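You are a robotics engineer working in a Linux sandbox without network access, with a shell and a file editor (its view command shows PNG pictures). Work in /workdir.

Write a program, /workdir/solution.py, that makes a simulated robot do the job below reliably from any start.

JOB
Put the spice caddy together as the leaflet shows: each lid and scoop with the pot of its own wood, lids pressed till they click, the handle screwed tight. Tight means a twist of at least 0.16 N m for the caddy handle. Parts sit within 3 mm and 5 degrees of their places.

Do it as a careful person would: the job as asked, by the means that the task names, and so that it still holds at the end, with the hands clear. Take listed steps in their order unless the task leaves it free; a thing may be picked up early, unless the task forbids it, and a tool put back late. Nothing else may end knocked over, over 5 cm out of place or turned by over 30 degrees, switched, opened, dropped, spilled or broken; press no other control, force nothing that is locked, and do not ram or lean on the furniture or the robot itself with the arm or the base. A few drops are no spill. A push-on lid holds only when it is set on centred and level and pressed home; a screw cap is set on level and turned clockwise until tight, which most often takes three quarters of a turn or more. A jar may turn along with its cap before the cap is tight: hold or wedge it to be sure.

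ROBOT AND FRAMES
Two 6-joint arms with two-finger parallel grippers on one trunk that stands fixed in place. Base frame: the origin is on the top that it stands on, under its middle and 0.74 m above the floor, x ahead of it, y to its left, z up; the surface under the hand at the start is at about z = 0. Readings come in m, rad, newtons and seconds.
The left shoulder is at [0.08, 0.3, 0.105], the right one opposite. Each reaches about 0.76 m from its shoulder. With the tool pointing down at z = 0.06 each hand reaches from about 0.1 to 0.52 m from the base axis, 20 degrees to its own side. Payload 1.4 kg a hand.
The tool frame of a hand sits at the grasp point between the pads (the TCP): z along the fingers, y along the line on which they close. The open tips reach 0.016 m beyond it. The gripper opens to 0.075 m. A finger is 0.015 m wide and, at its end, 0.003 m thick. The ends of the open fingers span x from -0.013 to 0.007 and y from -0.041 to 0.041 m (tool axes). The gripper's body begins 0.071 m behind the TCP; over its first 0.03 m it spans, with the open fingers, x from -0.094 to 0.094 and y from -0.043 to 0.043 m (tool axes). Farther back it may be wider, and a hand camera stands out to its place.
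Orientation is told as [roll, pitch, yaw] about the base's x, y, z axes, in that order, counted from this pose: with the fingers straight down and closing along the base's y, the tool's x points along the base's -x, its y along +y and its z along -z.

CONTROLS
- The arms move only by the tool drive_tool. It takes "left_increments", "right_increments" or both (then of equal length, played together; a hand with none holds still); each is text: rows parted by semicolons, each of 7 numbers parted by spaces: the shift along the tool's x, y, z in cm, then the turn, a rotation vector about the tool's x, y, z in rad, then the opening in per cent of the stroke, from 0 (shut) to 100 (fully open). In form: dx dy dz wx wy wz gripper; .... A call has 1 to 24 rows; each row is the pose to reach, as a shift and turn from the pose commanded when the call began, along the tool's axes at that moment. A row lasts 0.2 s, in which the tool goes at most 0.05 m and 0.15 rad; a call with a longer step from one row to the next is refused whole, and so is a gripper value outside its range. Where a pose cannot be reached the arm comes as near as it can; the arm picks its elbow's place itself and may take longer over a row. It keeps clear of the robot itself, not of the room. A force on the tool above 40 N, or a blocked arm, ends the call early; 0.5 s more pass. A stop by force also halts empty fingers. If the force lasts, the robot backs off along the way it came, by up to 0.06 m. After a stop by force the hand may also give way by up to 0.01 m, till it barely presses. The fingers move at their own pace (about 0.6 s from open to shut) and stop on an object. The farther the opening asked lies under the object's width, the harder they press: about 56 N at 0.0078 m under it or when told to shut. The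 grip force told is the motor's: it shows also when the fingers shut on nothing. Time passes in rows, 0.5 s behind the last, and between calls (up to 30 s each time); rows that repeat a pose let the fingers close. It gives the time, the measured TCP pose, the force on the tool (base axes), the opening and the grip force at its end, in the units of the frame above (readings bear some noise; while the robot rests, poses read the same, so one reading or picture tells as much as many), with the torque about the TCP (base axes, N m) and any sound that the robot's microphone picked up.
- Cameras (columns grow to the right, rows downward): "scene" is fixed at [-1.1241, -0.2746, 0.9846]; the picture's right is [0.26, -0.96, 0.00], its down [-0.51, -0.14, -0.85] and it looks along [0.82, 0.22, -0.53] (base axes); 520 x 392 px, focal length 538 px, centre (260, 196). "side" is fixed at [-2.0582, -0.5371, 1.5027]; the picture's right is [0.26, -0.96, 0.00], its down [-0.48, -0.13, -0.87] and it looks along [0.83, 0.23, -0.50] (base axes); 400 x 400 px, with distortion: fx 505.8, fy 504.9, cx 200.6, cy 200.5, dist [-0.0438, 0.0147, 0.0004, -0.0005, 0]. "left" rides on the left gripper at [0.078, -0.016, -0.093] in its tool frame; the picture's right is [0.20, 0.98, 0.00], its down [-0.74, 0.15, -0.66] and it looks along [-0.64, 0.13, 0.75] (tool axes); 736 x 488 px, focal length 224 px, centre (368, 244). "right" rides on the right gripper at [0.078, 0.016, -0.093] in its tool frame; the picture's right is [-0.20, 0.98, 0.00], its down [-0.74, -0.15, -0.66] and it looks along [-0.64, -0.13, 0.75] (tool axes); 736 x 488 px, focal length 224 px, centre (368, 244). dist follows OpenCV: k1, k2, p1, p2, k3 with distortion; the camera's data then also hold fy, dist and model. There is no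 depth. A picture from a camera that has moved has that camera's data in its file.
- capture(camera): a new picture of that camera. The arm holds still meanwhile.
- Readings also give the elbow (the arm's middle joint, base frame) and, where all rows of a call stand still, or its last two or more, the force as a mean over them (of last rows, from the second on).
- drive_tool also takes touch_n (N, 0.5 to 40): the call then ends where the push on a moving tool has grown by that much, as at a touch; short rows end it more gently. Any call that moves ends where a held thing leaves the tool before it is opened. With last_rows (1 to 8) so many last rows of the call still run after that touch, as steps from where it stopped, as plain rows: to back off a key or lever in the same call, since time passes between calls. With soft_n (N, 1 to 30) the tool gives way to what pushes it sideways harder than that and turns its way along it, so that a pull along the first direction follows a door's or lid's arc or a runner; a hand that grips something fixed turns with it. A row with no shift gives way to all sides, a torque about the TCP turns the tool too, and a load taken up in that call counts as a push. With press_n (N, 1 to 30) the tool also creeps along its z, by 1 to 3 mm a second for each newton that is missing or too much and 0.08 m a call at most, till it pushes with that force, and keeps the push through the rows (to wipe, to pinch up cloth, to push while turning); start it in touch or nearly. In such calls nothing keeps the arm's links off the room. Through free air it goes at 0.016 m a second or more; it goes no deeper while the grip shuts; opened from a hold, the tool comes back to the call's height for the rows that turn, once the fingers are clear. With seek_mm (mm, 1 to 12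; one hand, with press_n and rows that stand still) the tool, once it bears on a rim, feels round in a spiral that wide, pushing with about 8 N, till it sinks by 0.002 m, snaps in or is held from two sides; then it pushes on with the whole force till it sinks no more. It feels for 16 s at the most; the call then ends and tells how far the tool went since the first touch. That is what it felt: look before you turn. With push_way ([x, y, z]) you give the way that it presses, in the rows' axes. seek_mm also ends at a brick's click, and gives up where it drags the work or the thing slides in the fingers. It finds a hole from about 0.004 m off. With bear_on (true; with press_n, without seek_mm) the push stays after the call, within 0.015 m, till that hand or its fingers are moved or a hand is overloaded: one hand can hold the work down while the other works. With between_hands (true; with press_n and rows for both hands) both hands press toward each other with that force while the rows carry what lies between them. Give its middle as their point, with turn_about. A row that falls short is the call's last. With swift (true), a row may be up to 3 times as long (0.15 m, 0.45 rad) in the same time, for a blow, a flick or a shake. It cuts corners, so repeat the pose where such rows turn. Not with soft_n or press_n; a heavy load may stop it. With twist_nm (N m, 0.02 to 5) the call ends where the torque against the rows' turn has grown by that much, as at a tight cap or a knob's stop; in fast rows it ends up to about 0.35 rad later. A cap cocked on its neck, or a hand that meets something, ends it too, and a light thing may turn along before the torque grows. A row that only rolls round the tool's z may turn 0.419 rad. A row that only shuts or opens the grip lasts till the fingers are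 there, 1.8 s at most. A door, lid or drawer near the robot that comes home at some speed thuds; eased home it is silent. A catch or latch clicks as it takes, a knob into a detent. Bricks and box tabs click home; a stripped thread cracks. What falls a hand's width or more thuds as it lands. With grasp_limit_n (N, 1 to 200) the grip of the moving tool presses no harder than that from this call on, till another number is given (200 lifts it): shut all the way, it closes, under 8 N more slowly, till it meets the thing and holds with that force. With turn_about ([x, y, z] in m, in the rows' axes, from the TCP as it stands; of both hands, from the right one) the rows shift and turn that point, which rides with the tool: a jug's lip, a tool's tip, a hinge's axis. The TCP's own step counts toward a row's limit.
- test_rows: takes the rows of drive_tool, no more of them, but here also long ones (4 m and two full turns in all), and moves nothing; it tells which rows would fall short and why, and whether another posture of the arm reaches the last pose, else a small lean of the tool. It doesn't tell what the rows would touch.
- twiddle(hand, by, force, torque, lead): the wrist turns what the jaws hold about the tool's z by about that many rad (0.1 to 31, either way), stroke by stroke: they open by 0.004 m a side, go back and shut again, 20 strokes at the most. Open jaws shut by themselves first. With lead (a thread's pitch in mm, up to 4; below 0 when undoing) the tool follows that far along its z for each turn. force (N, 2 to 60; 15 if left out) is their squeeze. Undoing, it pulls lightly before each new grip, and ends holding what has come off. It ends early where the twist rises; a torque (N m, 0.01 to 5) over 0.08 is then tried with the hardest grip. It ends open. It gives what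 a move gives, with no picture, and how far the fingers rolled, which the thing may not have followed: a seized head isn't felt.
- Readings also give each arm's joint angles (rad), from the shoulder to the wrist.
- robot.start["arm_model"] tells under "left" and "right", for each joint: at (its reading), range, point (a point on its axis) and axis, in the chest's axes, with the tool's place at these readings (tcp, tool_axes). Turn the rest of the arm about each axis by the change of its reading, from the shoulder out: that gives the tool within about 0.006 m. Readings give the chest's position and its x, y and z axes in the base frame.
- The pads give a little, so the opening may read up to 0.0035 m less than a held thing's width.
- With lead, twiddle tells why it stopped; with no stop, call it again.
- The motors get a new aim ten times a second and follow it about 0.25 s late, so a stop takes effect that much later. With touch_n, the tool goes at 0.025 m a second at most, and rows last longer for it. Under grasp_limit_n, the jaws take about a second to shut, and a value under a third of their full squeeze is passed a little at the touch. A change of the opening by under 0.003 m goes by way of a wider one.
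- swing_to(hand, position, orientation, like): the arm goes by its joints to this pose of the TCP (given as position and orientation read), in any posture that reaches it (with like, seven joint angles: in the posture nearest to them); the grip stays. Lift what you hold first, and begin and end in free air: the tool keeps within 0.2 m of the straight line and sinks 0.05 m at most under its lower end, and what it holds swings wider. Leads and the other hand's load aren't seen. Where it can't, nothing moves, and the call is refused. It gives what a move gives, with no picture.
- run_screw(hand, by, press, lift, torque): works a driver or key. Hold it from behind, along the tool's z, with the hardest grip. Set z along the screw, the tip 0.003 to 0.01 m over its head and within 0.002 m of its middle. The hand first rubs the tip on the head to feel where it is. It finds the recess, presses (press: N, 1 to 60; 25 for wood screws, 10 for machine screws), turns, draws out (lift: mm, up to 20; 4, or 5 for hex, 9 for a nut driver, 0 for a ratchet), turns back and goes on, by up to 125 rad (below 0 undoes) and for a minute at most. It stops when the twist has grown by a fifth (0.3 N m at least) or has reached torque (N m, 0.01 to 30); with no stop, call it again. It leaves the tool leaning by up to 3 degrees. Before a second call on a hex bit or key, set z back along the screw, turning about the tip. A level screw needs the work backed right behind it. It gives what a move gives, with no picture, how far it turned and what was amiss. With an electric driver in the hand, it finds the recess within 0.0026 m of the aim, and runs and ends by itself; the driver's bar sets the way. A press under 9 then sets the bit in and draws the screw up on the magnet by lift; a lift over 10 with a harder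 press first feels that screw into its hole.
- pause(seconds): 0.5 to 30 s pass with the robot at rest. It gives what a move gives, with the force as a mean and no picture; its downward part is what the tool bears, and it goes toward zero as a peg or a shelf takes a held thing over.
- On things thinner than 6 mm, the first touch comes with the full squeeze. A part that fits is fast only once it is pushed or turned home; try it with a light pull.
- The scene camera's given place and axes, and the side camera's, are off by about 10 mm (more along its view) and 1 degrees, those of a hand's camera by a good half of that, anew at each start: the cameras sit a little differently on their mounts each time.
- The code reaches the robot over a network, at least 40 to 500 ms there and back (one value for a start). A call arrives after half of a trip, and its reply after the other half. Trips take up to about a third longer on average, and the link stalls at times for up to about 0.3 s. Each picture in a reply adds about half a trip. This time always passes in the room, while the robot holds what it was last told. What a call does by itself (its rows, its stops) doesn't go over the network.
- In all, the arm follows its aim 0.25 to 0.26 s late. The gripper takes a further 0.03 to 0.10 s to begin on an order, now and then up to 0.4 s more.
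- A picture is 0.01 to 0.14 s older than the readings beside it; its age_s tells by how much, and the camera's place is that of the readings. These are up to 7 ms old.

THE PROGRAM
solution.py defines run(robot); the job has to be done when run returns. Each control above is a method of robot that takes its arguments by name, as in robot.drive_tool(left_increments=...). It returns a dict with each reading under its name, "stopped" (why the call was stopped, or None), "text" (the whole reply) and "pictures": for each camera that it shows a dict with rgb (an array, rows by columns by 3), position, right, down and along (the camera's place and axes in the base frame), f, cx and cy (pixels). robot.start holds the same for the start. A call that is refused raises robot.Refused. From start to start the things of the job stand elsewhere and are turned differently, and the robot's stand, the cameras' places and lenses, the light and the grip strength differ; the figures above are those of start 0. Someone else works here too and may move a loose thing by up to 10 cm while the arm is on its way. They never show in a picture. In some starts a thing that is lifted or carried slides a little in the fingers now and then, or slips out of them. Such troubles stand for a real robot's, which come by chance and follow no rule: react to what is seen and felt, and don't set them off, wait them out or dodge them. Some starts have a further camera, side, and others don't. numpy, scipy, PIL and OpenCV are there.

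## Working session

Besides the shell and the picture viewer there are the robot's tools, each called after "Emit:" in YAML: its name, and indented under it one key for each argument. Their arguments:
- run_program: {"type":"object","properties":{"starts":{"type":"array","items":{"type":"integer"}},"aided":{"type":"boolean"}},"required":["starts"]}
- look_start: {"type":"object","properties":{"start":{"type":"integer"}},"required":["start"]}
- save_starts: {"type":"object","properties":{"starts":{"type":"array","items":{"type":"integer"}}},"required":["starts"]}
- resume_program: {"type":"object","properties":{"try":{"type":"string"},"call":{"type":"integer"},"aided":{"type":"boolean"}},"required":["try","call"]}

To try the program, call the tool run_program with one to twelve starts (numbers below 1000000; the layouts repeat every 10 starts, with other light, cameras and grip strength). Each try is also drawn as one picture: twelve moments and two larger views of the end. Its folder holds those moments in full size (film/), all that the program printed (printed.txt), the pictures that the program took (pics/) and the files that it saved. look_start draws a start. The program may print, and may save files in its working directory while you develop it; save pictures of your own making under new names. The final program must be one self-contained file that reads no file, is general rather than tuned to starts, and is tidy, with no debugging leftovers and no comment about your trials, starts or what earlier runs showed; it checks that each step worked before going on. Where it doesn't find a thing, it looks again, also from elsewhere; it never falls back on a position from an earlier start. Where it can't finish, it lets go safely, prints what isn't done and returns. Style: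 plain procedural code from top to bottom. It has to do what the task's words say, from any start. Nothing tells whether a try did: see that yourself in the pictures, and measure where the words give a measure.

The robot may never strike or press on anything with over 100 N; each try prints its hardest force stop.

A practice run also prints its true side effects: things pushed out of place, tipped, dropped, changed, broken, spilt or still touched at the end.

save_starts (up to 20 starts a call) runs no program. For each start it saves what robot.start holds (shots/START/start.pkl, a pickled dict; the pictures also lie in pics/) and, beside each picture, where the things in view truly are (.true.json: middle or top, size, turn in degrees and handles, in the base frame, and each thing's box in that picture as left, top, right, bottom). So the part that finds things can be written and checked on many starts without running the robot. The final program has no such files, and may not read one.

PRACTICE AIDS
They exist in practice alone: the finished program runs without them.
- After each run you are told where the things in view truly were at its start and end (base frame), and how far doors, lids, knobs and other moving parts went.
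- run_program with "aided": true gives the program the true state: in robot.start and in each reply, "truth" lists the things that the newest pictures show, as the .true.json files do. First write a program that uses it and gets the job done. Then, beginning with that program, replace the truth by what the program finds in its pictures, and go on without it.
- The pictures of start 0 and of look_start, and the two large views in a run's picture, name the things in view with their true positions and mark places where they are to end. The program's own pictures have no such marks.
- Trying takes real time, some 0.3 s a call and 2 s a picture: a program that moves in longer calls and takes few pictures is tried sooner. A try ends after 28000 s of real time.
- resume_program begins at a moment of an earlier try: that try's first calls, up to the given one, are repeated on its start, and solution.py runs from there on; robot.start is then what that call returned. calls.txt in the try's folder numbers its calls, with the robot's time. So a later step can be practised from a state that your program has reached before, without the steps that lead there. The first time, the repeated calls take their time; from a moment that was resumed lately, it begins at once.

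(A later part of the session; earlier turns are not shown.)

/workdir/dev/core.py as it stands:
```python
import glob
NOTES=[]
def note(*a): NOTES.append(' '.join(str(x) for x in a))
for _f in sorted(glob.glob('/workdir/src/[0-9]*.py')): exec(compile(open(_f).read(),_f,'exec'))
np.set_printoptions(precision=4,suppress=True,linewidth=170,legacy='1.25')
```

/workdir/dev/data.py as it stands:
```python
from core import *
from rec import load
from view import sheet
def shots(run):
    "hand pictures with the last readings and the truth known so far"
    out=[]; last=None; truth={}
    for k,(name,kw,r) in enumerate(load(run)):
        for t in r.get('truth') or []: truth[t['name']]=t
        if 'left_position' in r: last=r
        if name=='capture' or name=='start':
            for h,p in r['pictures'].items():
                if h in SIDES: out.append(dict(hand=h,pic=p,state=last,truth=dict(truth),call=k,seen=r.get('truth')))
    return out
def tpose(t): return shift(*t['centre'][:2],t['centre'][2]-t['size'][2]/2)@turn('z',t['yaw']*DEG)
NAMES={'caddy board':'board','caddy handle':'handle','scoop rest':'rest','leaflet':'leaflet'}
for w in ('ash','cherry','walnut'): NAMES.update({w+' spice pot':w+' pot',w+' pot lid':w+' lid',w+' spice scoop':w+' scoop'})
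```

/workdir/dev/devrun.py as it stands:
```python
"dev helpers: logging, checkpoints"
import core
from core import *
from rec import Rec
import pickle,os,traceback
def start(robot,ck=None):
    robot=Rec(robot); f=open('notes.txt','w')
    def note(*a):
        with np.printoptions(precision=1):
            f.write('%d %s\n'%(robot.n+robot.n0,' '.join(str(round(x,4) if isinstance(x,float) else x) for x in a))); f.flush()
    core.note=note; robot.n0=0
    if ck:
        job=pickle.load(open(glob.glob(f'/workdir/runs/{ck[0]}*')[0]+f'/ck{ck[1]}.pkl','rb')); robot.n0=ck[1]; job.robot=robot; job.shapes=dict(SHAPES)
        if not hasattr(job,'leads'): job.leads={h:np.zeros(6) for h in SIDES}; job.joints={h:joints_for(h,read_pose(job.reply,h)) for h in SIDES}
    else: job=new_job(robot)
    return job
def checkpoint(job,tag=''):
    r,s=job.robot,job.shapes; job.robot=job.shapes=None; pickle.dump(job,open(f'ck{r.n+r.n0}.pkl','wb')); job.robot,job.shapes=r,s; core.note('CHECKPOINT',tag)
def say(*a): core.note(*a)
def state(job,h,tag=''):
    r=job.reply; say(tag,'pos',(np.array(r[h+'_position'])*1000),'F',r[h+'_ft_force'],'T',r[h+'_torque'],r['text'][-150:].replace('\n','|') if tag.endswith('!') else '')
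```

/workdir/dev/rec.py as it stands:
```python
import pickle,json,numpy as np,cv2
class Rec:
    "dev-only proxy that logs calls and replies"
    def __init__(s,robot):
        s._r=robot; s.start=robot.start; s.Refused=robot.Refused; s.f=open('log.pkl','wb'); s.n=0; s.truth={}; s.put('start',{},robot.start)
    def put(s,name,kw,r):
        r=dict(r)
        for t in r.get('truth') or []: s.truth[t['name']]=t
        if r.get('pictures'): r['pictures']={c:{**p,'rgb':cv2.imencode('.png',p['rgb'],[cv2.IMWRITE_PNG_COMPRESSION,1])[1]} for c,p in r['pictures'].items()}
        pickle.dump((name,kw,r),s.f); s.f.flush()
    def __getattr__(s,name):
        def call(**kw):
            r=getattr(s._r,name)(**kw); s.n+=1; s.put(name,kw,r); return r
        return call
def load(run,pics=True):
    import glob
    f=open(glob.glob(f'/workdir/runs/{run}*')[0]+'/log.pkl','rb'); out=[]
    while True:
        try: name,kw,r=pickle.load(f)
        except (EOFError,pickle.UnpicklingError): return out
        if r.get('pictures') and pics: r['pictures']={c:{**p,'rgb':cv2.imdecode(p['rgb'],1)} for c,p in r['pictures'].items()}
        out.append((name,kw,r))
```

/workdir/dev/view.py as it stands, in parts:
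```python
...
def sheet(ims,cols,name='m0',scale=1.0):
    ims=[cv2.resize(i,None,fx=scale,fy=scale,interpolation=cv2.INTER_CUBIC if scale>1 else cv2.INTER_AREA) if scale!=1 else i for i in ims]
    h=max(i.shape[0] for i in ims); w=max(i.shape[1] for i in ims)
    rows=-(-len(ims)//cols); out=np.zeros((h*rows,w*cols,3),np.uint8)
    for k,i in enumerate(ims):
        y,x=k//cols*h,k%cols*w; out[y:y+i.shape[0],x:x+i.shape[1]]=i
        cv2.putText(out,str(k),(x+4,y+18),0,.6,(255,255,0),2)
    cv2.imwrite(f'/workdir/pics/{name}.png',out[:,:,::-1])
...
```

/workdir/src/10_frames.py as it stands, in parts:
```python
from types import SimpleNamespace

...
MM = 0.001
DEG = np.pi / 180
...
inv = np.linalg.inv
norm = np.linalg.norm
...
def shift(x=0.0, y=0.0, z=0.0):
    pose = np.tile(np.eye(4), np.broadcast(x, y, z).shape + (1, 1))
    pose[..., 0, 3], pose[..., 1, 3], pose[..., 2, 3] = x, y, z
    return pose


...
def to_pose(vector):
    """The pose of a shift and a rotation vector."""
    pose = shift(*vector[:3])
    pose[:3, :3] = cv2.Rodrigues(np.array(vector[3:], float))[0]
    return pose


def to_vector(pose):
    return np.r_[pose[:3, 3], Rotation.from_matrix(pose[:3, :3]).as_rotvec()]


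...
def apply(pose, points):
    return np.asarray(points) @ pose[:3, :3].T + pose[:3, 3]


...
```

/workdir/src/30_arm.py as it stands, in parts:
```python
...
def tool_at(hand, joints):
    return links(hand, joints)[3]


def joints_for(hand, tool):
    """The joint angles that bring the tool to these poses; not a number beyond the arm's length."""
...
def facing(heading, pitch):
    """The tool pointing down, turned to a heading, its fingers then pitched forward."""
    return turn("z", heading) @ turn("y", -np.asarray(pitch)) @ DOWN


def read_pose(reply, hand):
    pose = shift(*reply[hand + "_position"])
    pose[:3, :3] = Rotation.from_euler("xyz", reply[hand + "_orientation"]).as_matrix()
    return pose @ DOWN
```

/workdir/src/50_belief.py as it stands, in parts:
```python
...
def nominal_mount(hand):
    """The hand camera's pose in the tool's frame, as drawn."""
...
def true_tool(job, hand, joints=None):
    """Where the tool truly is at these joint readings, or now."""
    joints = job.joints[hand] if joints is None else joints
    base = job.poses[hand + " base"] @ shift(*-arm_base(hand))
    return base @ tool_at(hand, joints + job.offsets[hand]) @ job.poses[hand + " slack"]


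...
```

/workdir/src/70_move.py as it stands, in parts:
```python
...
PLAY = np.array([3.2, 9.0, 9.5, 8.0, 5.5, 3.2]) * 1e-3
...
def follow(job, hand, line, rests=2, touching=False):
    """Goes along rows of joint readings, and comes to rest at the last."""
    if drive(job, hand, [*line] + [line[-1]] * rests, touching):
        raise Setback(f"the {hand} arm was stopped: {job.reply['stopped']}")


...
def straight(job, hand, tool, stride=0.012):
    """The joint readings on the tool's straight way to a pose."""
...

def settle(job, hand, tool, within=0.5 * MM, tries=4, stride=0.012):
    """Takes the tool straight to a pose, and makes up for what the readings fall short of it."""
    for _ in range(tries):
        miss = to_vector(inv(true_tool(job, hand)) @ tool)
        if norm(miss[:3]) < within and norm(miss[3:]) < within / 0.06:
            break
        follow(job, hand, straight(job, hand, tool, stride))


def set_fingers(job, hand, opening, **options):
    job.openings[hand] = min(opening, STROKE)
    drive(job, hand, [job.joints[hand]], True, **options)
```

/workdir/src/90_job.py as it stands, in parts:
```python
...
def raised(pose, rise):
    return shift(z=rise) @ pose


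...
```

```bash
cd /workdir/dev; export OMP_NUM_THREADS=1 OPENBLAS_NUM_THREADS=1; cat > pics.py <<'E'
"python pics.py run n0 calls... : hand pictures, upright"
from data import *
import sys
L=load(sys.argv[1]); n0=int(sys.argv[2]); ims=[]
for c in sys.argv[3:]:
    k=int(c)-n0
    while not L[k][2].get('pictures'): k-=1
    ims.append(list(L[k][2]['pictures'].values())[0]['rgb'][::-1,::-1].copy())
sheet(ims,2)
E
python pics.py 011_start31 213 266 271 312 339
```

```text
(no output)
```

View /workdir/pics/m0.png

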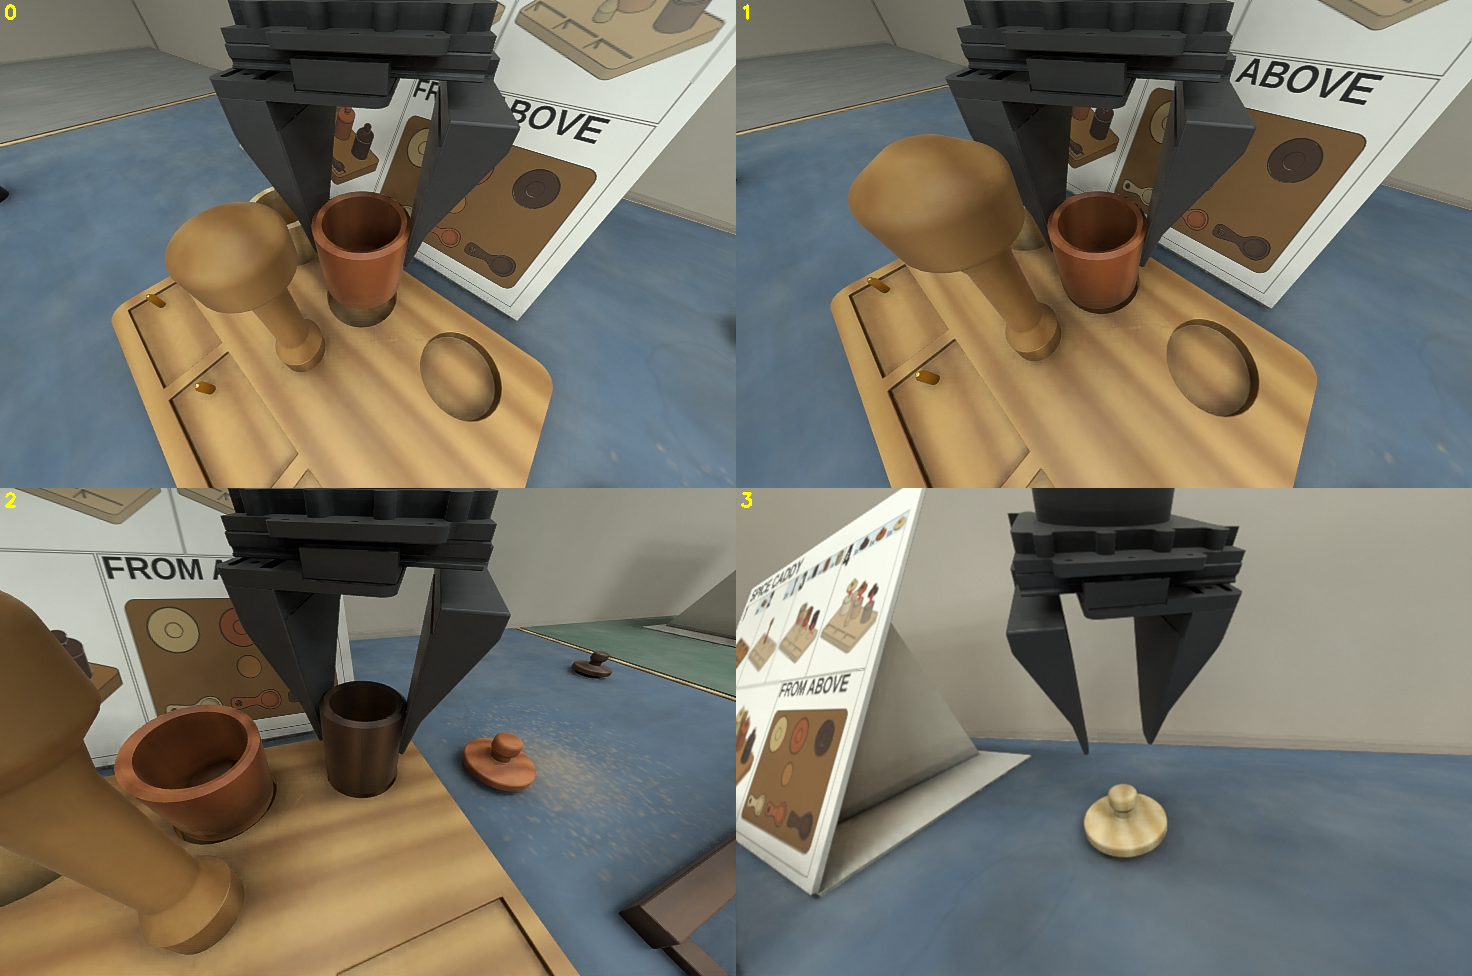

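```bash
cd /workdir/dev; export OMP_NUM_THREADS=1 OPENBLAS_NUM_THREADS=1; cat > fr2.py <<'E'
from data import *
import sys,pickle
L=load(sys.argv[1],False); n0=int(sys.argv[2]); h='left'; k0=int(sys.argv[3])-n0
q0=joints_for(h,read_pose(L[k0][2],h)); C=tool_at(h,q0); c0=q0
for k,(name,kw,r) in enumerate(L):
    if k0<k<=int(sys.argv[4])-n0:
        f=lambda x,n=0:' '.join(('%4.'+str(n)+'f')%y for y in x)
        if name=='capture':
            p=r['pictures'][h]; T=shift(*p['position']); T[:3,:3]=np.array([p['right'],p['down'],p['along']]).T; q=joints_for(h,to_pose(to_vector(T))@inv(nominal_mount(h))); print(k+n0,'pic',' '*30,'dr',f((q-q0)*1000)); q0=q; continue
        v=np.array(kw[h+'_increments'].split(';')[-1].split(),float); C=C@to_pose(np.r_[v[:3]/100,v[3:6]])
        q=joints_for(h,read_pose(r,h)); c=joints_for(h,C)
        print(k+n0,'dc',f((c-c0)*1000),'| dr',f((q-q0)*1000),'| e',f((c-q)*1000))
        q0,c0=q,c
E
python fr2.py 011_start31 213 227 252;python fr2.py 011_start31 213 307 326
```

```text
228 pic                                dr   -0    1   -2    1   -1    2
229 dc    4   16   87  -98   14   -5 | dr    5   17   67  -88    7   -5 | e    0   -1   22  -11    8   -2
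230 dc    0  -20    4   21  -14   -1 | dr    1   -1    4   13   -1    1 | e   -1  -20   23   -3   -5   -4
231 dc    0   -0    0  -25   -2   -2 | dr    1    1   -1  -11   -2   -8 | e   -2  -21   23  -16   -4    2
232 dc   -6   -1    1   19   -0   12 | dr   -4   -2    4    3   -1    5 | e   -3  -20   21   -1   -3    9
233 pic                                dr    0    1   -2    2    1    1
234 dc   -2  -11   11  -33    0   10 | dr   -1   -1    3  -17    0    9 | e   -5  -31   31  -19   -4   10
235 dc    0  -11   10   -2    0    0 | dr   -1   -9   12   -4   -3   -1 | e   -4  -33   29  -17   -1   10
236 dc   -0   -2  -21   17   11    1 | dr    0   -5    0    5    2    2 | e   -4  -30    8   -5    8   10
237 dc   -0   21   -2  -20    2   -0 | dr    0    2   -1  -16    3    2 | e   -4  -11    7   -9    7    7
238 pic                                dr   -0   -2    2   -1    0    1
239 dc   -2   11  -14   42   -0   -6 | dr   -1    1  -13   35   -1   -2 | e   -5    1    3   -1    7    2
240 dc   -0   12   -3  -24    0   -2 | dr    1   17  -10  -10    0    1 | e   -6   -4    9  -15    7   -1
241 dc    0  -23   25   18   -0   -2 | dr    1   -2   13    6    1   -6 | e   -7  -25   22   -3    6    3
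242 dc   -2   -3  -25  -20    0   10 | dr   -2   -2   -4  -13   -1    1 | e   -6  -26    1  -10    7   12
243 pic                                dr    0   -0    0    0    1    1
244 dc   -1   -0   -4   26   -0    4 | dr    1    0  -15   21    3    7 | e   -8  -26   11   -5    3    8
245 dc   -2   -1   28  -27  -15  -11 | dr   -4   -1   17  -23   -7   -3 | e   -6  -26   22   -9   -6   -0
246 dc    9    0  -27   28   13   -1 | dr    4   -0   -5   20    2   -0 | e   -1  -26    1   -0    6   -1
247 dc   -8   -0   -2  -24   -0   -0 | dr   -4    1  -10  -10    0   -2 | e   -5  -27    9  -14    6    1
248 pic                                dr   -0   -2    1   -1    0    1
249 dc    9   18   27   19   -0    0 | dr    4    1    5    9    0   -3 | e   -1   -8   30   -4    5    3
250 dc   -8    0    2  -21   -0    5 | dr   -4   -1    8  -11    2    3 | e   -6   -8   23  -14    3    4
251 dc    8   -0  -25   22  -11    0 | dr    3    1   -8   15   -4   -0 | e   -0   -9    6   -6   -5    4
252 dc   -6    0   20  -25   -0   -0 | dr   -3   -1    2  -15   -1   -2 | e   -4   -8   24  -16   -4    6Traceback (most recent call last):
  File "/workdir/dev/fr2.py", line 4, in <module>
    q0=joints_for(h,read_pose(L[k0][2],h)); C=tool_at(h,q0); c0=q0
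                    ~~~~~~~~~^^^^^^^^^^^^
  File "/workdir/src/30_arm.py", line 64, in read_pose
    pose = shift(*reply[hand + "_position"])
                  ~~~~~^^^^^^^^^^^^^^^^^^^^
KeyError: 'left_position'
```

```bash
cd /workdir; python - <<'E'
p='src/70_move.py'; t=open(p).read()
i=t.index('def settle('); j=t.index('def set_fingers(')
t=t[:i]+'''def nudge(job, hand, tool, point, touching=False, pace=0.012):
    """Eases the tool toward a pose, caring most for where a point of it comes to be sideways.

    A joint that turns back lands less surely than one that goes on, so it is left still where the others can make up for it.
    """
    joints = job.joints[hand]
    wanted = straight(job, hand, tool)[-1] - joints
    poses = true_tool(job, hand, joints + wanted + np.vstack([np.zeros(6), 1e-5 * np.eye(6)])) @ shift(*point)
    levers = np.array([to_vector(shift(*-poses[0, :3, 3]) @ pose @ inv(poses[0]) @ shift(*poses[0, :3, 3])) for pose in poses[1:]]).T
    levers = levers / 1e-5 / np.array([0.3 * MM, 0.3 * MM, 1.2 * MM, 0.5 * DEG, 0.5 * DEG, 0.7 * DEG])[:, None]
    choices = []
    for free in map(np.array, product([False, True], repeat=6)):
        step = np.zeros(6)
        step[free] = np.linalg.lstsq(levers[:, free], levers @ wanted, rcond=None)[0]
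        scatter = free * (0.5e-3 + 0.25 * np.abs(PLAY * np.sign(step) - np.clip(job.leads[hand], -PLAY, PLAY)))
        choices.append((np.sum((levers @ (step - wanted)) ** 2) + np.sum((levers * scatter) ** 2), step))
    step = min(choices, key=lambda choice: choice[0])[1]
    follow(job, hand, np.linspace(joints, joints + step, 3 + int(np.abs(step).max() / pace))[1:], 2, touching)


'''+t[i:]
open(p,'w').write(t)
E
sed -i 's/^from types import SimpleNamespace/from itertools import product\nfrom types import SimpleNamespace/' src/10_frames.py
cat > solution.py <<'E'
import sys; sys.path.insert(0,'/workdir/dev')
from devrun import *
def run(robot):
    job=start(robot); P0=core.PLAY.copy(); rng=np.random.default_rng(1); h='left'; pt=np.array([0,0,.04]); res={}
    follow(job,h,straight(job,h,raised(true_tool(job,h),.02)))
    for k in range(10):
        r,p=[(.3,0),(.36,10),(.25,10),(.42,20),(.33,30)][k%5]; b=-.5-.05*k
        T=shift(.06+r*np.cos(b),.3+r*np.sin(b),.1)@facing(b+rng.uniform(-.5,.5),p*DEG)
        for tag,f,mode,pace in (('A',0,0,.012),('C',.7,0,.002),('D',.7,1,.012),('E',1,1,.012),('F',.85,1,.04)):
            core.PLAY=P0*f; follow(job,h,straight(job,h,shift(*rng.normal(0,.02,2),.04)@T,.03),0)
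            follow(job,h,straight(job,h,shift(*rng.normal(0,.002,2),.026)@T,.03)); E=[]
            for rise in (14,8,4,0):
                G=raised(T,rise*MM)
                if mode: nudge(job,h,G,pt,pace=pace)
                else: follow(job,h,straight(job,h,G,pace))
                e=(apply(true_tool(job,h),pt)-apply(G,pt))*1000; E.append([norm(e[:2]),abs(e[2]),norm(to_vector(inv(G)@true_tool(job,h))[3:])/DEG])
            res.setdefault(tag,[]).append(E)
    for tag,E in res.items(): E=np.array(E); print(tag,'lat rms',np.sqrt((E[...,0]**2).mean(0)).round(2),'max',E[...,0].max(0).round(1),'z',np.sqrt((E[...,1]**2).mean(0)).round(1),'ang',np.sqrt((E[...,2]**2).mean(0)).round(1))
E
```

```text
(no output)
```

Emit:
run_program:
  starts: [31,42]
  aided: true

```text
start 31: the program ran to its end; ended at 516 s after 301 calls; force stops 0; side effects: none; picture: runs/012_start31/film.png
truly, at the start (base frame, m): caddy board middle [0.357, 0.199, 0.017], turned -91.0 degrees; ash spice pot middle [0.333, 0.426, 0.025], turned 156.0 degrees; ash spice scoop middle [0.17, -0.025, 0.007], turned -119.0 degrees; cherry spice pot middle [0.16, 0.487, 0.025], turned -161.0 degrees; cherry spice scoop middle [0.285, -0.256, 0.007], turned 140.0 degrees; walnut spice pot middle [0.215, 0.631, 0.025], turned 115.0 degrees; walnut spice scoop middle [0.223, 0.132, 0.007], turned 122.0 degrees; ash pot lid middle [0.564, -0.063, 0.016], turned -101.0 degrees; cherry pot lid middle [0.384, 0.013, 0.016], turned 116.0 degrees; walnut pot lid middle [0.488, -0.27, 0.016], turned -142.0 degrees; caddy handle middle [0.385, 0.544, 0.056], turned -165.0 degrees; leaflet middle [0.571, 0.304, 0.133], turned -92.0 degrees; oiled scoop middle [0.341, -0.543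, 0.024], turned 0.0 degrees; scoop rest middle [0.266, -0.08, 0.007], turned -90.0 degrees; oiled scoop middle [0.341, -0.634, 0.024], turned 0.0 degrees; oiled scoop rest middle [0.336, -0.635, 0.007], turned -90.0 degrees
truly, at the end (base frame, m): caddy board middle [0.357, 0.199, 0.017], turned -91.0 degrees; ash spice pot middle [0.333, 0.426, 0.025], turned 156.0 degrees; ash spice scoop middle [0.17, -0.025, 0.007], turned -119.0 degrees; cherry spice pot middle [0.16, 0.487, 0.025], turned -161.0 degrees; cherry spice scoop middle [0.285, -0.256, 0.007], turned 140.0 degrees; walnut spice pot middle [0.215, 0.631, 0.025], turned 115.0 degrees; walnut spice scoop middle [0.223, 0.132, 0.007], turned 122.0 degrees; ash pot lid middle [0.564, -0.063, 0.016], turned -101.0 degrees; cherry pot lid middle [0.384, 0.013, 0.016], turned 116.0 degrees; walnut pot lid middle [0.488, -0.27, 0.016], turned -142.0 degrees; caddy handle middle [0.385, 0.544, 0.056], turned -165.0 degrees; scoop rest middle [0.266, -0.08, 0.007], turned -90.0 degrees; oiled scoop middle [0.341, -0.543, 0.024], turned 0.0 degrees; oiled scoop middle [0.341, -0.634, 0.024], turned 0.0 degrees; oiled scoop rest middle [0.336, -0.635, 0.007], turned -90.0 degrees; oiled spoon middle [0.158, -0.6, 0.02], turned 0.0 degrees
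A lat rms [2.76 0.97 0.75 0.81] max [7.6 1.5 1.2 1.2] z [3.5 1.7 1.7 1.5] ang [0.6 0.4 0.3 0.3]
C lat rms [1.2  0.81 0.78 0.59] max [2.6 1.2 1.4 1. ] z [1.4 1.3 1.2 1.2] ang [0.3 0.3 0.3 0.2]
D lat rms [1.78 0.82 0.46 0.54] max [2.9 1.9 1.  0.9] z [1.8 1.8 0.5 0.7] ang [0.7 0.7 0.6 0.6]
E lat rms [0.96 0.86 0.75 0.55] max [1.6 1.9 1.2 0.8] z [1.7 1.3 1.1 1. ] ang [0.7 0.4 0.4 0.5]
F lat rms [1.   0.49 0.67 0.71] max [1.6 0.7 1.1 1.2] z [2.4 0.8 1.1 1. ] ang [0.7 0.6 0.6 0.7]

start 42: the program ran to its end; ended at 510 s after 301 calls; force stops 0; side effects: none; picture: runs/012_start42/film.png
truly, at the start (base frame, m): caddy board middle [0.253, 0.122, 0.017], turned 153.0 degrees; ash spice pot middle [0.352, 0.512, 0.025], turned -99.0 degrees; ash spice scoop middle [0.185, -0.263, 0.007], turned 20.0 degrees; cherry spice pot middle [0.316, 0.341, 0.025], turned 3.0 degrees; cherry spice scoop middle [0.175, -0.204, 0.007], turned -178.0 degrees; walnut spice pot middle [0.452, 0.354, 0.025], turned -175.0 degrees; walnut spice scoop middle [0.492, -0.306, 0.007], turned -71.0 degrees; ash pot lid middle [0.348, -0.342, 0.016], turned 21.0 degrees; cherry pot lid middle [0.454, -0.044, 0.016], turned -133.0 degrees; walnut pot lid middle [0.447, -0.171, 0.016], turned 19.0 degrees; caddy handle middle [0.262, 0.48, 0.056], turned 7.0 degrees; scoop rest middle [0.293, -0.158, 0.007], turned -115.0 degrees; leaflet middle [0.611, 0.113, 0.133], turned -89.0 degrees; oiled scoop middle [0.341, -0.643, 0.024], turned 0.0 degrees; oiled spoon middle [0.158, -0.631, 0.02], turned 0.0 degrees
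truly, at the end (base frame, m): caddy board middle [0.253, 0.122, 0.017], turned 153.0 degrees; ash spice pot middle [0.352, 0.512, 0.025], turned -99.0 degrees; ash spice scoop middle [0.185, -0.263, 0.007], turned 20.0 degrees; cherry spice pot middle [0.316, 0.341, 0.025], turned 3.0 degrees; cherry spice scoop middle [0.175, -0.204, 0.007], turned -178.0 degrees; walnut spice pot middle [0.452, 0.354, 0.025], turned -175.0 degrees; walnut spice scoop middle [0.492, -0.306, 0.007], turned -71.0 degrees; ash pot lid middle [0.348, -0.342, 0.016], turned 21.0 degrees; cherry pot lid middle [0.454, -0.044, 0.016], turned -133.0 degrees; walnut pot lid middle [0.447, -0.171, 0.016], turned 19.0 degrees; caddy handle middle [0.262, 0.48, 0.056], turned 7.0 degrees; scoop rest middle [0.293, -0.158, 0.007], turned -115.0 degrees; leaflet middle [0.611, 0.113, 0.133], turned -89.0 degrees; oiled scoop middle [0.341, -0.643, 0.024], turned 0.0 degrees; oiled spoon middle [0.158, -0.631, 0.02], turned 0.0 degrees
A lat rms [3.08 1.45 1.18 0.87] max [8.6 2.4 1.8 1.4] z [3.8 1.8 1.3 2. ] ang [0.7 0.3 0.3 0.3]
C lat rms [3.03 0.68 0.93 1.12] max [5.8 1.1 1.9 2.3] z [2.4 2.2 1.2 1.5] ang [0.4 0.4 0.3 0.4]
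D lat rms [2.25 1.07 0.84 0.91] max [5.3 2.  1.4 1.9] z [2.2 2.2 1.3 1.2] ang [0.4 0.6 0.5 0.5]
E lat rms [1.59 1.27 1.05 1.3 ] max [2.5 2.2 1.7 2.2] z [1.4 1.9 1.8 1.6] ang [0.7 0.7 0.6 0.5]
F lat rms [1.39 1.16 0.91 0.93] max [2.4 2.  1.8 1.3] z [2.4 1.6 1.4 1.7] ang [0.5 0.4 0.5 0.6]
```

```bash
cd /workdir; ls; wc -l src/*.py dev/*.py; cat src/10_frames.py src/25_things.py src/30_arm.py
```

```text
dev
pics
runs
shots
solution.py
src
start0
    81 src/10_frames.py
    81 src/20_shapes.py
    87 src/25_things.py
    66 src/30_arm.py
   137 src/40_fit.py
   154 src/50_belief.py
   257 src/60_find.py
   236 src/70_move.py
    51 src/75_look.py
   104 src/80_grasp.py
    85 src/90_job.py
    36 dev/bundle.py
    28 dev/cal0.py
    24 dev/cal1.py
    35 dev/cal2.py
    45 dev/cal3.py
    28 dev/col0.py
     5 dev/core.py
    16 dev/data.py
    21 dev/devrun.py
    15 dev/fing0.py
    31 dev/fing1.py
    92 dev/fit0.py
    12 dev/fr0.py
    15 dev/fr1.py
    13 dev/fr2.py
    20 dev/kin0.py
     7 dev/lay2.py
    26 dev/layouts.py
    87 dev/lib.py
    15 dev/meas0.py
    19 dev/mkjobs.py
    13 dev/ov.py
     9 dev/pics.py
    25 dev/plan0.py
     5 dev/prof.py
    22 dev/rec.py
    40 dev/shape2.py
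    18 dev/shape3.py
    22 dev/shape4.py
    69 dev/shapefit.py
    28 dev/surv.py
    19 dev/surv2.py
    47 dev/view.py
  2246 total
from itertools import product
from types import SimpleNamespace

import cv2
import numpy as np
from scipy.spatial import ConvexHull
from scipy.spatial.distance import cdist
from scipy.spatial.transform import Rotation

MM = 0.001
DEG = np.pi / 180
UP = np.array([0.0, 0.0, 1.0])
inv = np.linalg.inv
norm = np.linalg.norm


# ---------------------------------------------------------------- poses as 4 x 4 matrices

def shift(x=0.0, y=0.0, z=0.0):
    pose = np.tile(np.eye(4), np.broadcast(x, y, z).shape + (1, 1))
    pose[..., 0, 3], pose[..., 1, 3], pose[..., 2, 3] = x, y, z
    return pose


def turn(axis, angle):
    """The turn about "x", "y" or "z"; an array of angles gives an array of poses."""
    i, j = {"x": (1, 2), "y": (2, 0), "z": (0, 1)}[axis]
    pose = np.tile(np.eye(4), np.shape(angle) + (1, 1))
    pose[..., i, i] = pose[..., j, j] = np.cos(angle)
    pose[..., j, i], pose[..., i, j] = np.sin(angle), -np.sin(angle)
    return pose


def to_pose(vector):
    """The pose of a shift and a rotation vector."""
    pose = shift(*vector[:3])
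    pose[:3, :3] = cv2.Rodrigues(np.array(vector[3:], float))[0]
    return pose


def to_vector(pose):
    return np.r_[pose[:3, 3], Rotation.from_matrix(pose[:3, :3]).as_rotvec()]


def adjoint(pose):
    """Takes a small shift and turn from the pose's own axes into those it is given in."""
    axes = pose[:3, :3]
    return np.block([[axes, np.cross(pose[:3, 3], axes.T).T], [np.zeros((3, 3)), axes]])


def doubt(across, up, tilt, spin):
    """The covariance of a pose."""
    return np.diag(np.square([across, across, up, tilt, tilt, spin]))


def apply(pose, points):
    return np.asarray(points) @ pose[:3, :3].T + pose[:3, 3]


def unit(vectors):
    return vectors / np.maximum(norm(vectors, axis=-1, keepdims=True), 1e-12)


def dot(a, b):
    return np.sum(a * b, axis=-1)


def yaw_of(pose):
    return np.arctan2(pose[1, 0], pose[0, 0])


def tilt_of(pose):
    return np.arccos(np.clip(pose[2, 2], -1, 1))


def subdivide(line, step):
    """The corners of a line with points put in between, at most step apart."""
    line = np.array(line, float)
    pieces = [np.linspace(a, b, max(1, int(np.ceil(norm(b - a) / step))), endpoint=False)
              for a, b in zip(line, line[1:])]
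    return np.vstack(pieces + [line[-1:]])


def pot_shape(r):
    return turned_shape([[(r - 1.5, 0), (r, 1.5), (r, 49.7), (r - 0.3, 50)]],
                        [rim_edges(circle(r - 5.1, 50), INNER)], kind="pot")


def lid_shape(r):
    return turned_shape([[(r - 5.2, 0), (r - 5, 4.5)], [(r - 0.5, 4.5), (r, 5), (r, 10.7), (r - 2, 12.7)],
                         [(6.8, 12.7), (6.8, 19.3)], [(6.8, 19.3), (9.2, 22.1), (9.2, 30), (6.7, 32)]], kind="lid")


def handle_shape():
    return turned_shape([[(12.4, 0), (13, 0.6), (13, 17.3), (7.9, 29.6)], [(7.9, 29.6), (7.4, 74.9)],
                         [(7.4, 74.9), (9.9, 83.3)], [(9.9, 83.3), (16, 90.2), (16, 104.3), (14.5, 106.9), (5.8, 112)]],
                        kind="handle")


def scoop_shape():
    cuts = subdivide([(-34.5, 2.6, 2.2, 8.1), (-33.7, 5, 1.1, 9.2), (-31, 8.4, 0.6, 9.7), (-26, 9, 0.6, 10.3),
                      (-20, 8.1, 0.6, 11), (-12, 6.3, 0.7, 12), (-4, 5.2, 0.5, 13), (1, 5.6, 0.4, 13.7),
                      (5, 8, 0.3, 14.2), (10, 12.1, 2.9, 14), (15, 14.2, 7.2, 14)], 2.5)
    stem = np.array([oblong(half, (top - foot) / 2, x, y=(top + foot) / 2, rounding=1.2, step=99)[:, [2, 0, 1]]
                     for x, half, foot, top in cuts])
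    bowl = lathe([(4.6, 0), (8.5, 2), (11.2, 5), (14.2, 10), (15, 12), (15, 13.5), (13.7, 14)], 19.5, count=48)
    bowl_edges = [{key: value[edges["at"][:, 0] > 8 * MM] for key, value in edges.items()}
                  for edges in skin_edges(capped(bowl))]
    rims = [rim_edges(circle(12, 14, 19.5, count=36), INNER), rim_edges(circle(4.5, 10.2, PEG_X, count=16), INNER)]
    pieces = [stem[cuts[:, 0] <= -4], stem[(cuts[:, 0] >= -4) & (cuts[:, 0] <= 2)], stem[cuts[:, 0] >= 1], bowl[:, ::2]]
    blocks = [(-24.5, 0, 5.5, 1, 0, 9, 5.5), (-7, 0, 6.5, 10, 0, 6, 6.5), (19.5, 0, 7, 0, 0, 15, 7)]
    return shape(skin_edges(capped(stem)[:-1]) + bowl_edges + rims, pieces, blocks, round=False, kind="scoop")


def board_shape():
    slab = capped([oblong(125, 84.6, z, rounding=11.8) for z in (1.1, BOARD_TOP)])
    edges, pieces = skin_edges(slab) + [rim_edges(slab[2], OUTER)], [slab]
    blocks = [(0, 0, 10, 113, 72.6, 12, 10), (0, STUD_Y, 27, 0, 0, 4, 7)]
    for radius, x in WOODS.values():
        peg = capped(lathe([(2.4, BOARD_TOP), (2.4, 28.6), (1.4, 30)], x + PEG_X, SLOT_Y, 12))
        edges += skin_edges(peg) + [rim_edges(circle(radius + 0.6, BOARD_TOP, x, SOCKET_Y), INNER),
                                    rim_edges(oblong(36.3, 17.3, BOARD_TOP, x, SLOT_Y), INNER)]
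        pieces.append(peg)
        blocks.append((x + PEG_X, SLOT_Y, 25, 0, 0, 2.4, 5))
    pieces.append(lathe([(4, BOARD_TOP), (4, 34)], 0, STUD_Y, 12))
    return shape(edges, pieces, blocks, round=False, kind="board")


def rest_shape():
    rails = [capped([oblong(105, 6.5, z, y=y) for z in (0.5, 14)]) for y in (-19, 19)]
    bars = [[oblong(6, 13, z, x) for z in (0, 7)] for x in (-95, 95)]
    blocks = [(0, y, 7, 105, 6.5, 0, 7) for y in (-19, 19)] + [(x, 0, 3.5, 6, 13, 0, 3.5) for x in (-95, 95)]
    return shape(skin_edges(rails[0]) + skin_edges(rails[1]), rails + bars, blocks, round=False, kind="rest")


def leaflet_shape():
    """A card that leans back from its front edge, with a foot behind it."""
    slope = np.linspace((-95, 0), (59.5, 260.3), 27)
    card = np.array([oblong(212, 1, z, y=y, step=15) for y, z in slope])
    blocks = [(0, (y + 90) / 2, z + 10, 212, (96 - y) / 2, 0, 10) for y, z in slope[::2]]
    return shape(skin_edges(capped(card)), [card], blocks, round=False, kind="leaflet")


def fingers_shape(opening):
    """The fingers in the tool's frame, and the gripper's body as far as it hides things."""
    cuts = subdivide([(-40, 5.9, -55.8, 2.7, 19.3), (-11.7, 5.9, -29.9, 0.9, 7.5), (3.7, 5.8, -16, 0, 4.9),
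                      (15.5, 5.7, -5, 0, 2.8)], 3.0)
    edges, pieces = [], [[oblong(53, 64, z, -41) for z in (-55, -75)], [oblong(55, 45, z, -41) for z in (-75, -150)]]
    for side in (1, -1):
        rings = np.array([[(front, inner, z), (front, outer, z), (rear, min(outer, inner + 3), z), (rear, inner, z)]
                          for z, front, rear, inner, outer in np.vstack([[-62, 5.9, -76, 4, 28.5], cuts])])
        rings = (rings[:, ::side] * MM + [0, opening / 2, 0]) * [1, side, 1]
        edges += skin_edges(capped(rings[1:])[1:])
        pieces += [rings[rings[:, 0, 2] < -11 * MM], rings[rings[:, 0, 2] > -12 * MM]]
    return shape(edges, pieces, [], round=False, kind="fingers")


BOARD_TOP, SOCKET_Y, STUD_Y, SLOT_Y, PEG_X = 20.0, 46.3, -7.5, -57.6, -24.5
WOODS = {"ash": (28.0, -80.0), "cherry": (25.5, 0.0), "walnut": (23.0, 80.0)}

# The parts in the leaflet's order, with their places in the board's frame.
SHAPES = {"handle": handle_shape()}
PLACES = {"handle": shift(0, STUD_Y * MM, BOARD_TOP * MM)}
for kind, make, y, z in (("pot", pot_shape, SOCKET_Y, 12), ("lid", lid_shape, SOCKET_Y, 57.5),
                         ("scoop", lambda radius: scoop_shape(), SLOT_Y, 18)):
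    for wood, (radius, x) in WOODS.items():
        SHAPES[f"{wood} {kind}"], PLACES[f"{wood} {kind}"] = make(radius), shift(x * MM, y * MM, z * MM)
SHAPES.update(board=board_shape(), rest=rest_shape(), leaflet=leaflet_shape())


# ---------------------------------------------------------------- the arms
# The six joints of an arm: base, shoulder, elbow, wrist pitch, wrist yaw and roll.

SIDES = {"left": 1, "right": -1}
UPPER_ARM, FOREARM, FOREARM_BEND, WRIST = 0.264, np.hypot(0.245, 0.06), np.arctan2(0.06, 0.245), 0.074
LOWEST = np.array([-2.583, -1.536, 0.035, -1.536, 0.035, -2.059])
HIGHEST = np.array([3.019, 2.059, 3.054, 1.536, 3.107, 2.059])
DOWN = turn("y", np.pi)
TOOL = DOWN @ shift(0.044, 0, 0.1664)
STROKE = 75 * MM


def arm_base(hand):
    return np.array([0.06, 0.3 * SIDES[hand], 0.105])


def links(hand, joints):
    """The poses of upper arm, forearm, wrist and tool at these joint angles."""
    side, q = SIDES[hand], np.moveaxis(np.asarray(joints, float), -1, 0)
    upper = shift(*arm_base(hand)) @ turn("z", -side * q[0]) @ shift(0.02) @ turn("y", q[1])
    fore = upper @ shift(z=UPPER_ARM) @ turn("y", q[2] - FOREARM_BEND)
    wrist = fore @ shift(z=FOREARM) @ turn("y", q[3] + FOREARM_BEND - np.pi)
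    tool = wrist @ shift(z=-WRIST) @ turn("x", side * (q[4] - np.pi / 2)) @ turn("z", side * q[5]) @ TOOL
    return upper, fore, wrist, tool


def tool_at(hand, joints):
    return links(hand, joints)[3]


def joints_for(hand, tool):
    """The joint angles that bring the tool to these poses; not a number beyond the arm's length."""
    side, flange = SIDES[hand], tool @ inv(TOOL)
    x, y, z = np.moveaxis(flange[..., :3, 3] - arm_base(hand), -1, 0)
    bearing = np.arctan2(y, x)
    local = turn("z", -bearing) @ flange
    pitch = np.arctan2(local[..., 0, 2], local[..., 2, 2])
    yaw = np.arcsin(np.clip(-local[..., 1, 2], -1, 1))
    roll = np.arctan2(local[..., 1, 0], local[..., 1, 1])
    out, up = np.hypot(x, y) - 0.02 + WRIST * np.sin(pitch), z + WRIST * np.cos(pitch)
    cosine = (out ** 2 + up ** 2 - UPPER_ARM ** 2 - FOREARM ** 2) / (2 * UPPER_ARM * FOREARM)
    bend = np.arccos(np.where(np.abs(cosine) <= 1, cosine, np.nan))
    shoulder = np.arctan2(out, up) - np.arctan2(FOREARM * np.sin(bend), UPPER_ARM + FOREARM * np.cos(bend))
    elbow = bend + FOREARM_BEND
    return np.stack([-side * bearing, shoulder, elbow, pitch + np.pi - shoulder - elbow,
                     side * yaw + np.pi / 2, side * roll], axis=-1)


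def leeway(joints):
    """How far the joints are from their limits and the elbow from being straight."""
    lowest = np.maximum(LOWEST, [-9, -9, FOREARM_BEND + 0.15, -9, 0.3, -9])
    highest = np.minimum(HIGHEST, [9, 9, 9, 9, np.pi - 0.3, 9])
    return np.nan_to_num(np.minimum(joints - lowest, highest - joints).min(axis=-1), nan=-1.0)


def facing(heading, pitch):
    """The tool pointing down, turned to a heading, its fingers then pitched forward."""
    return turn("z", heading) @ turn("y", -np.asarray(pitch)) @ DOWN


def read_pose(reply, hand):
    pose = shift(*reply[hand + "_position"])
    pose[:3, :3] = Rotation.from_euler("xyz", reply[hand + "_orientation"]).as_matrix()
    return pose @ DOWN
```

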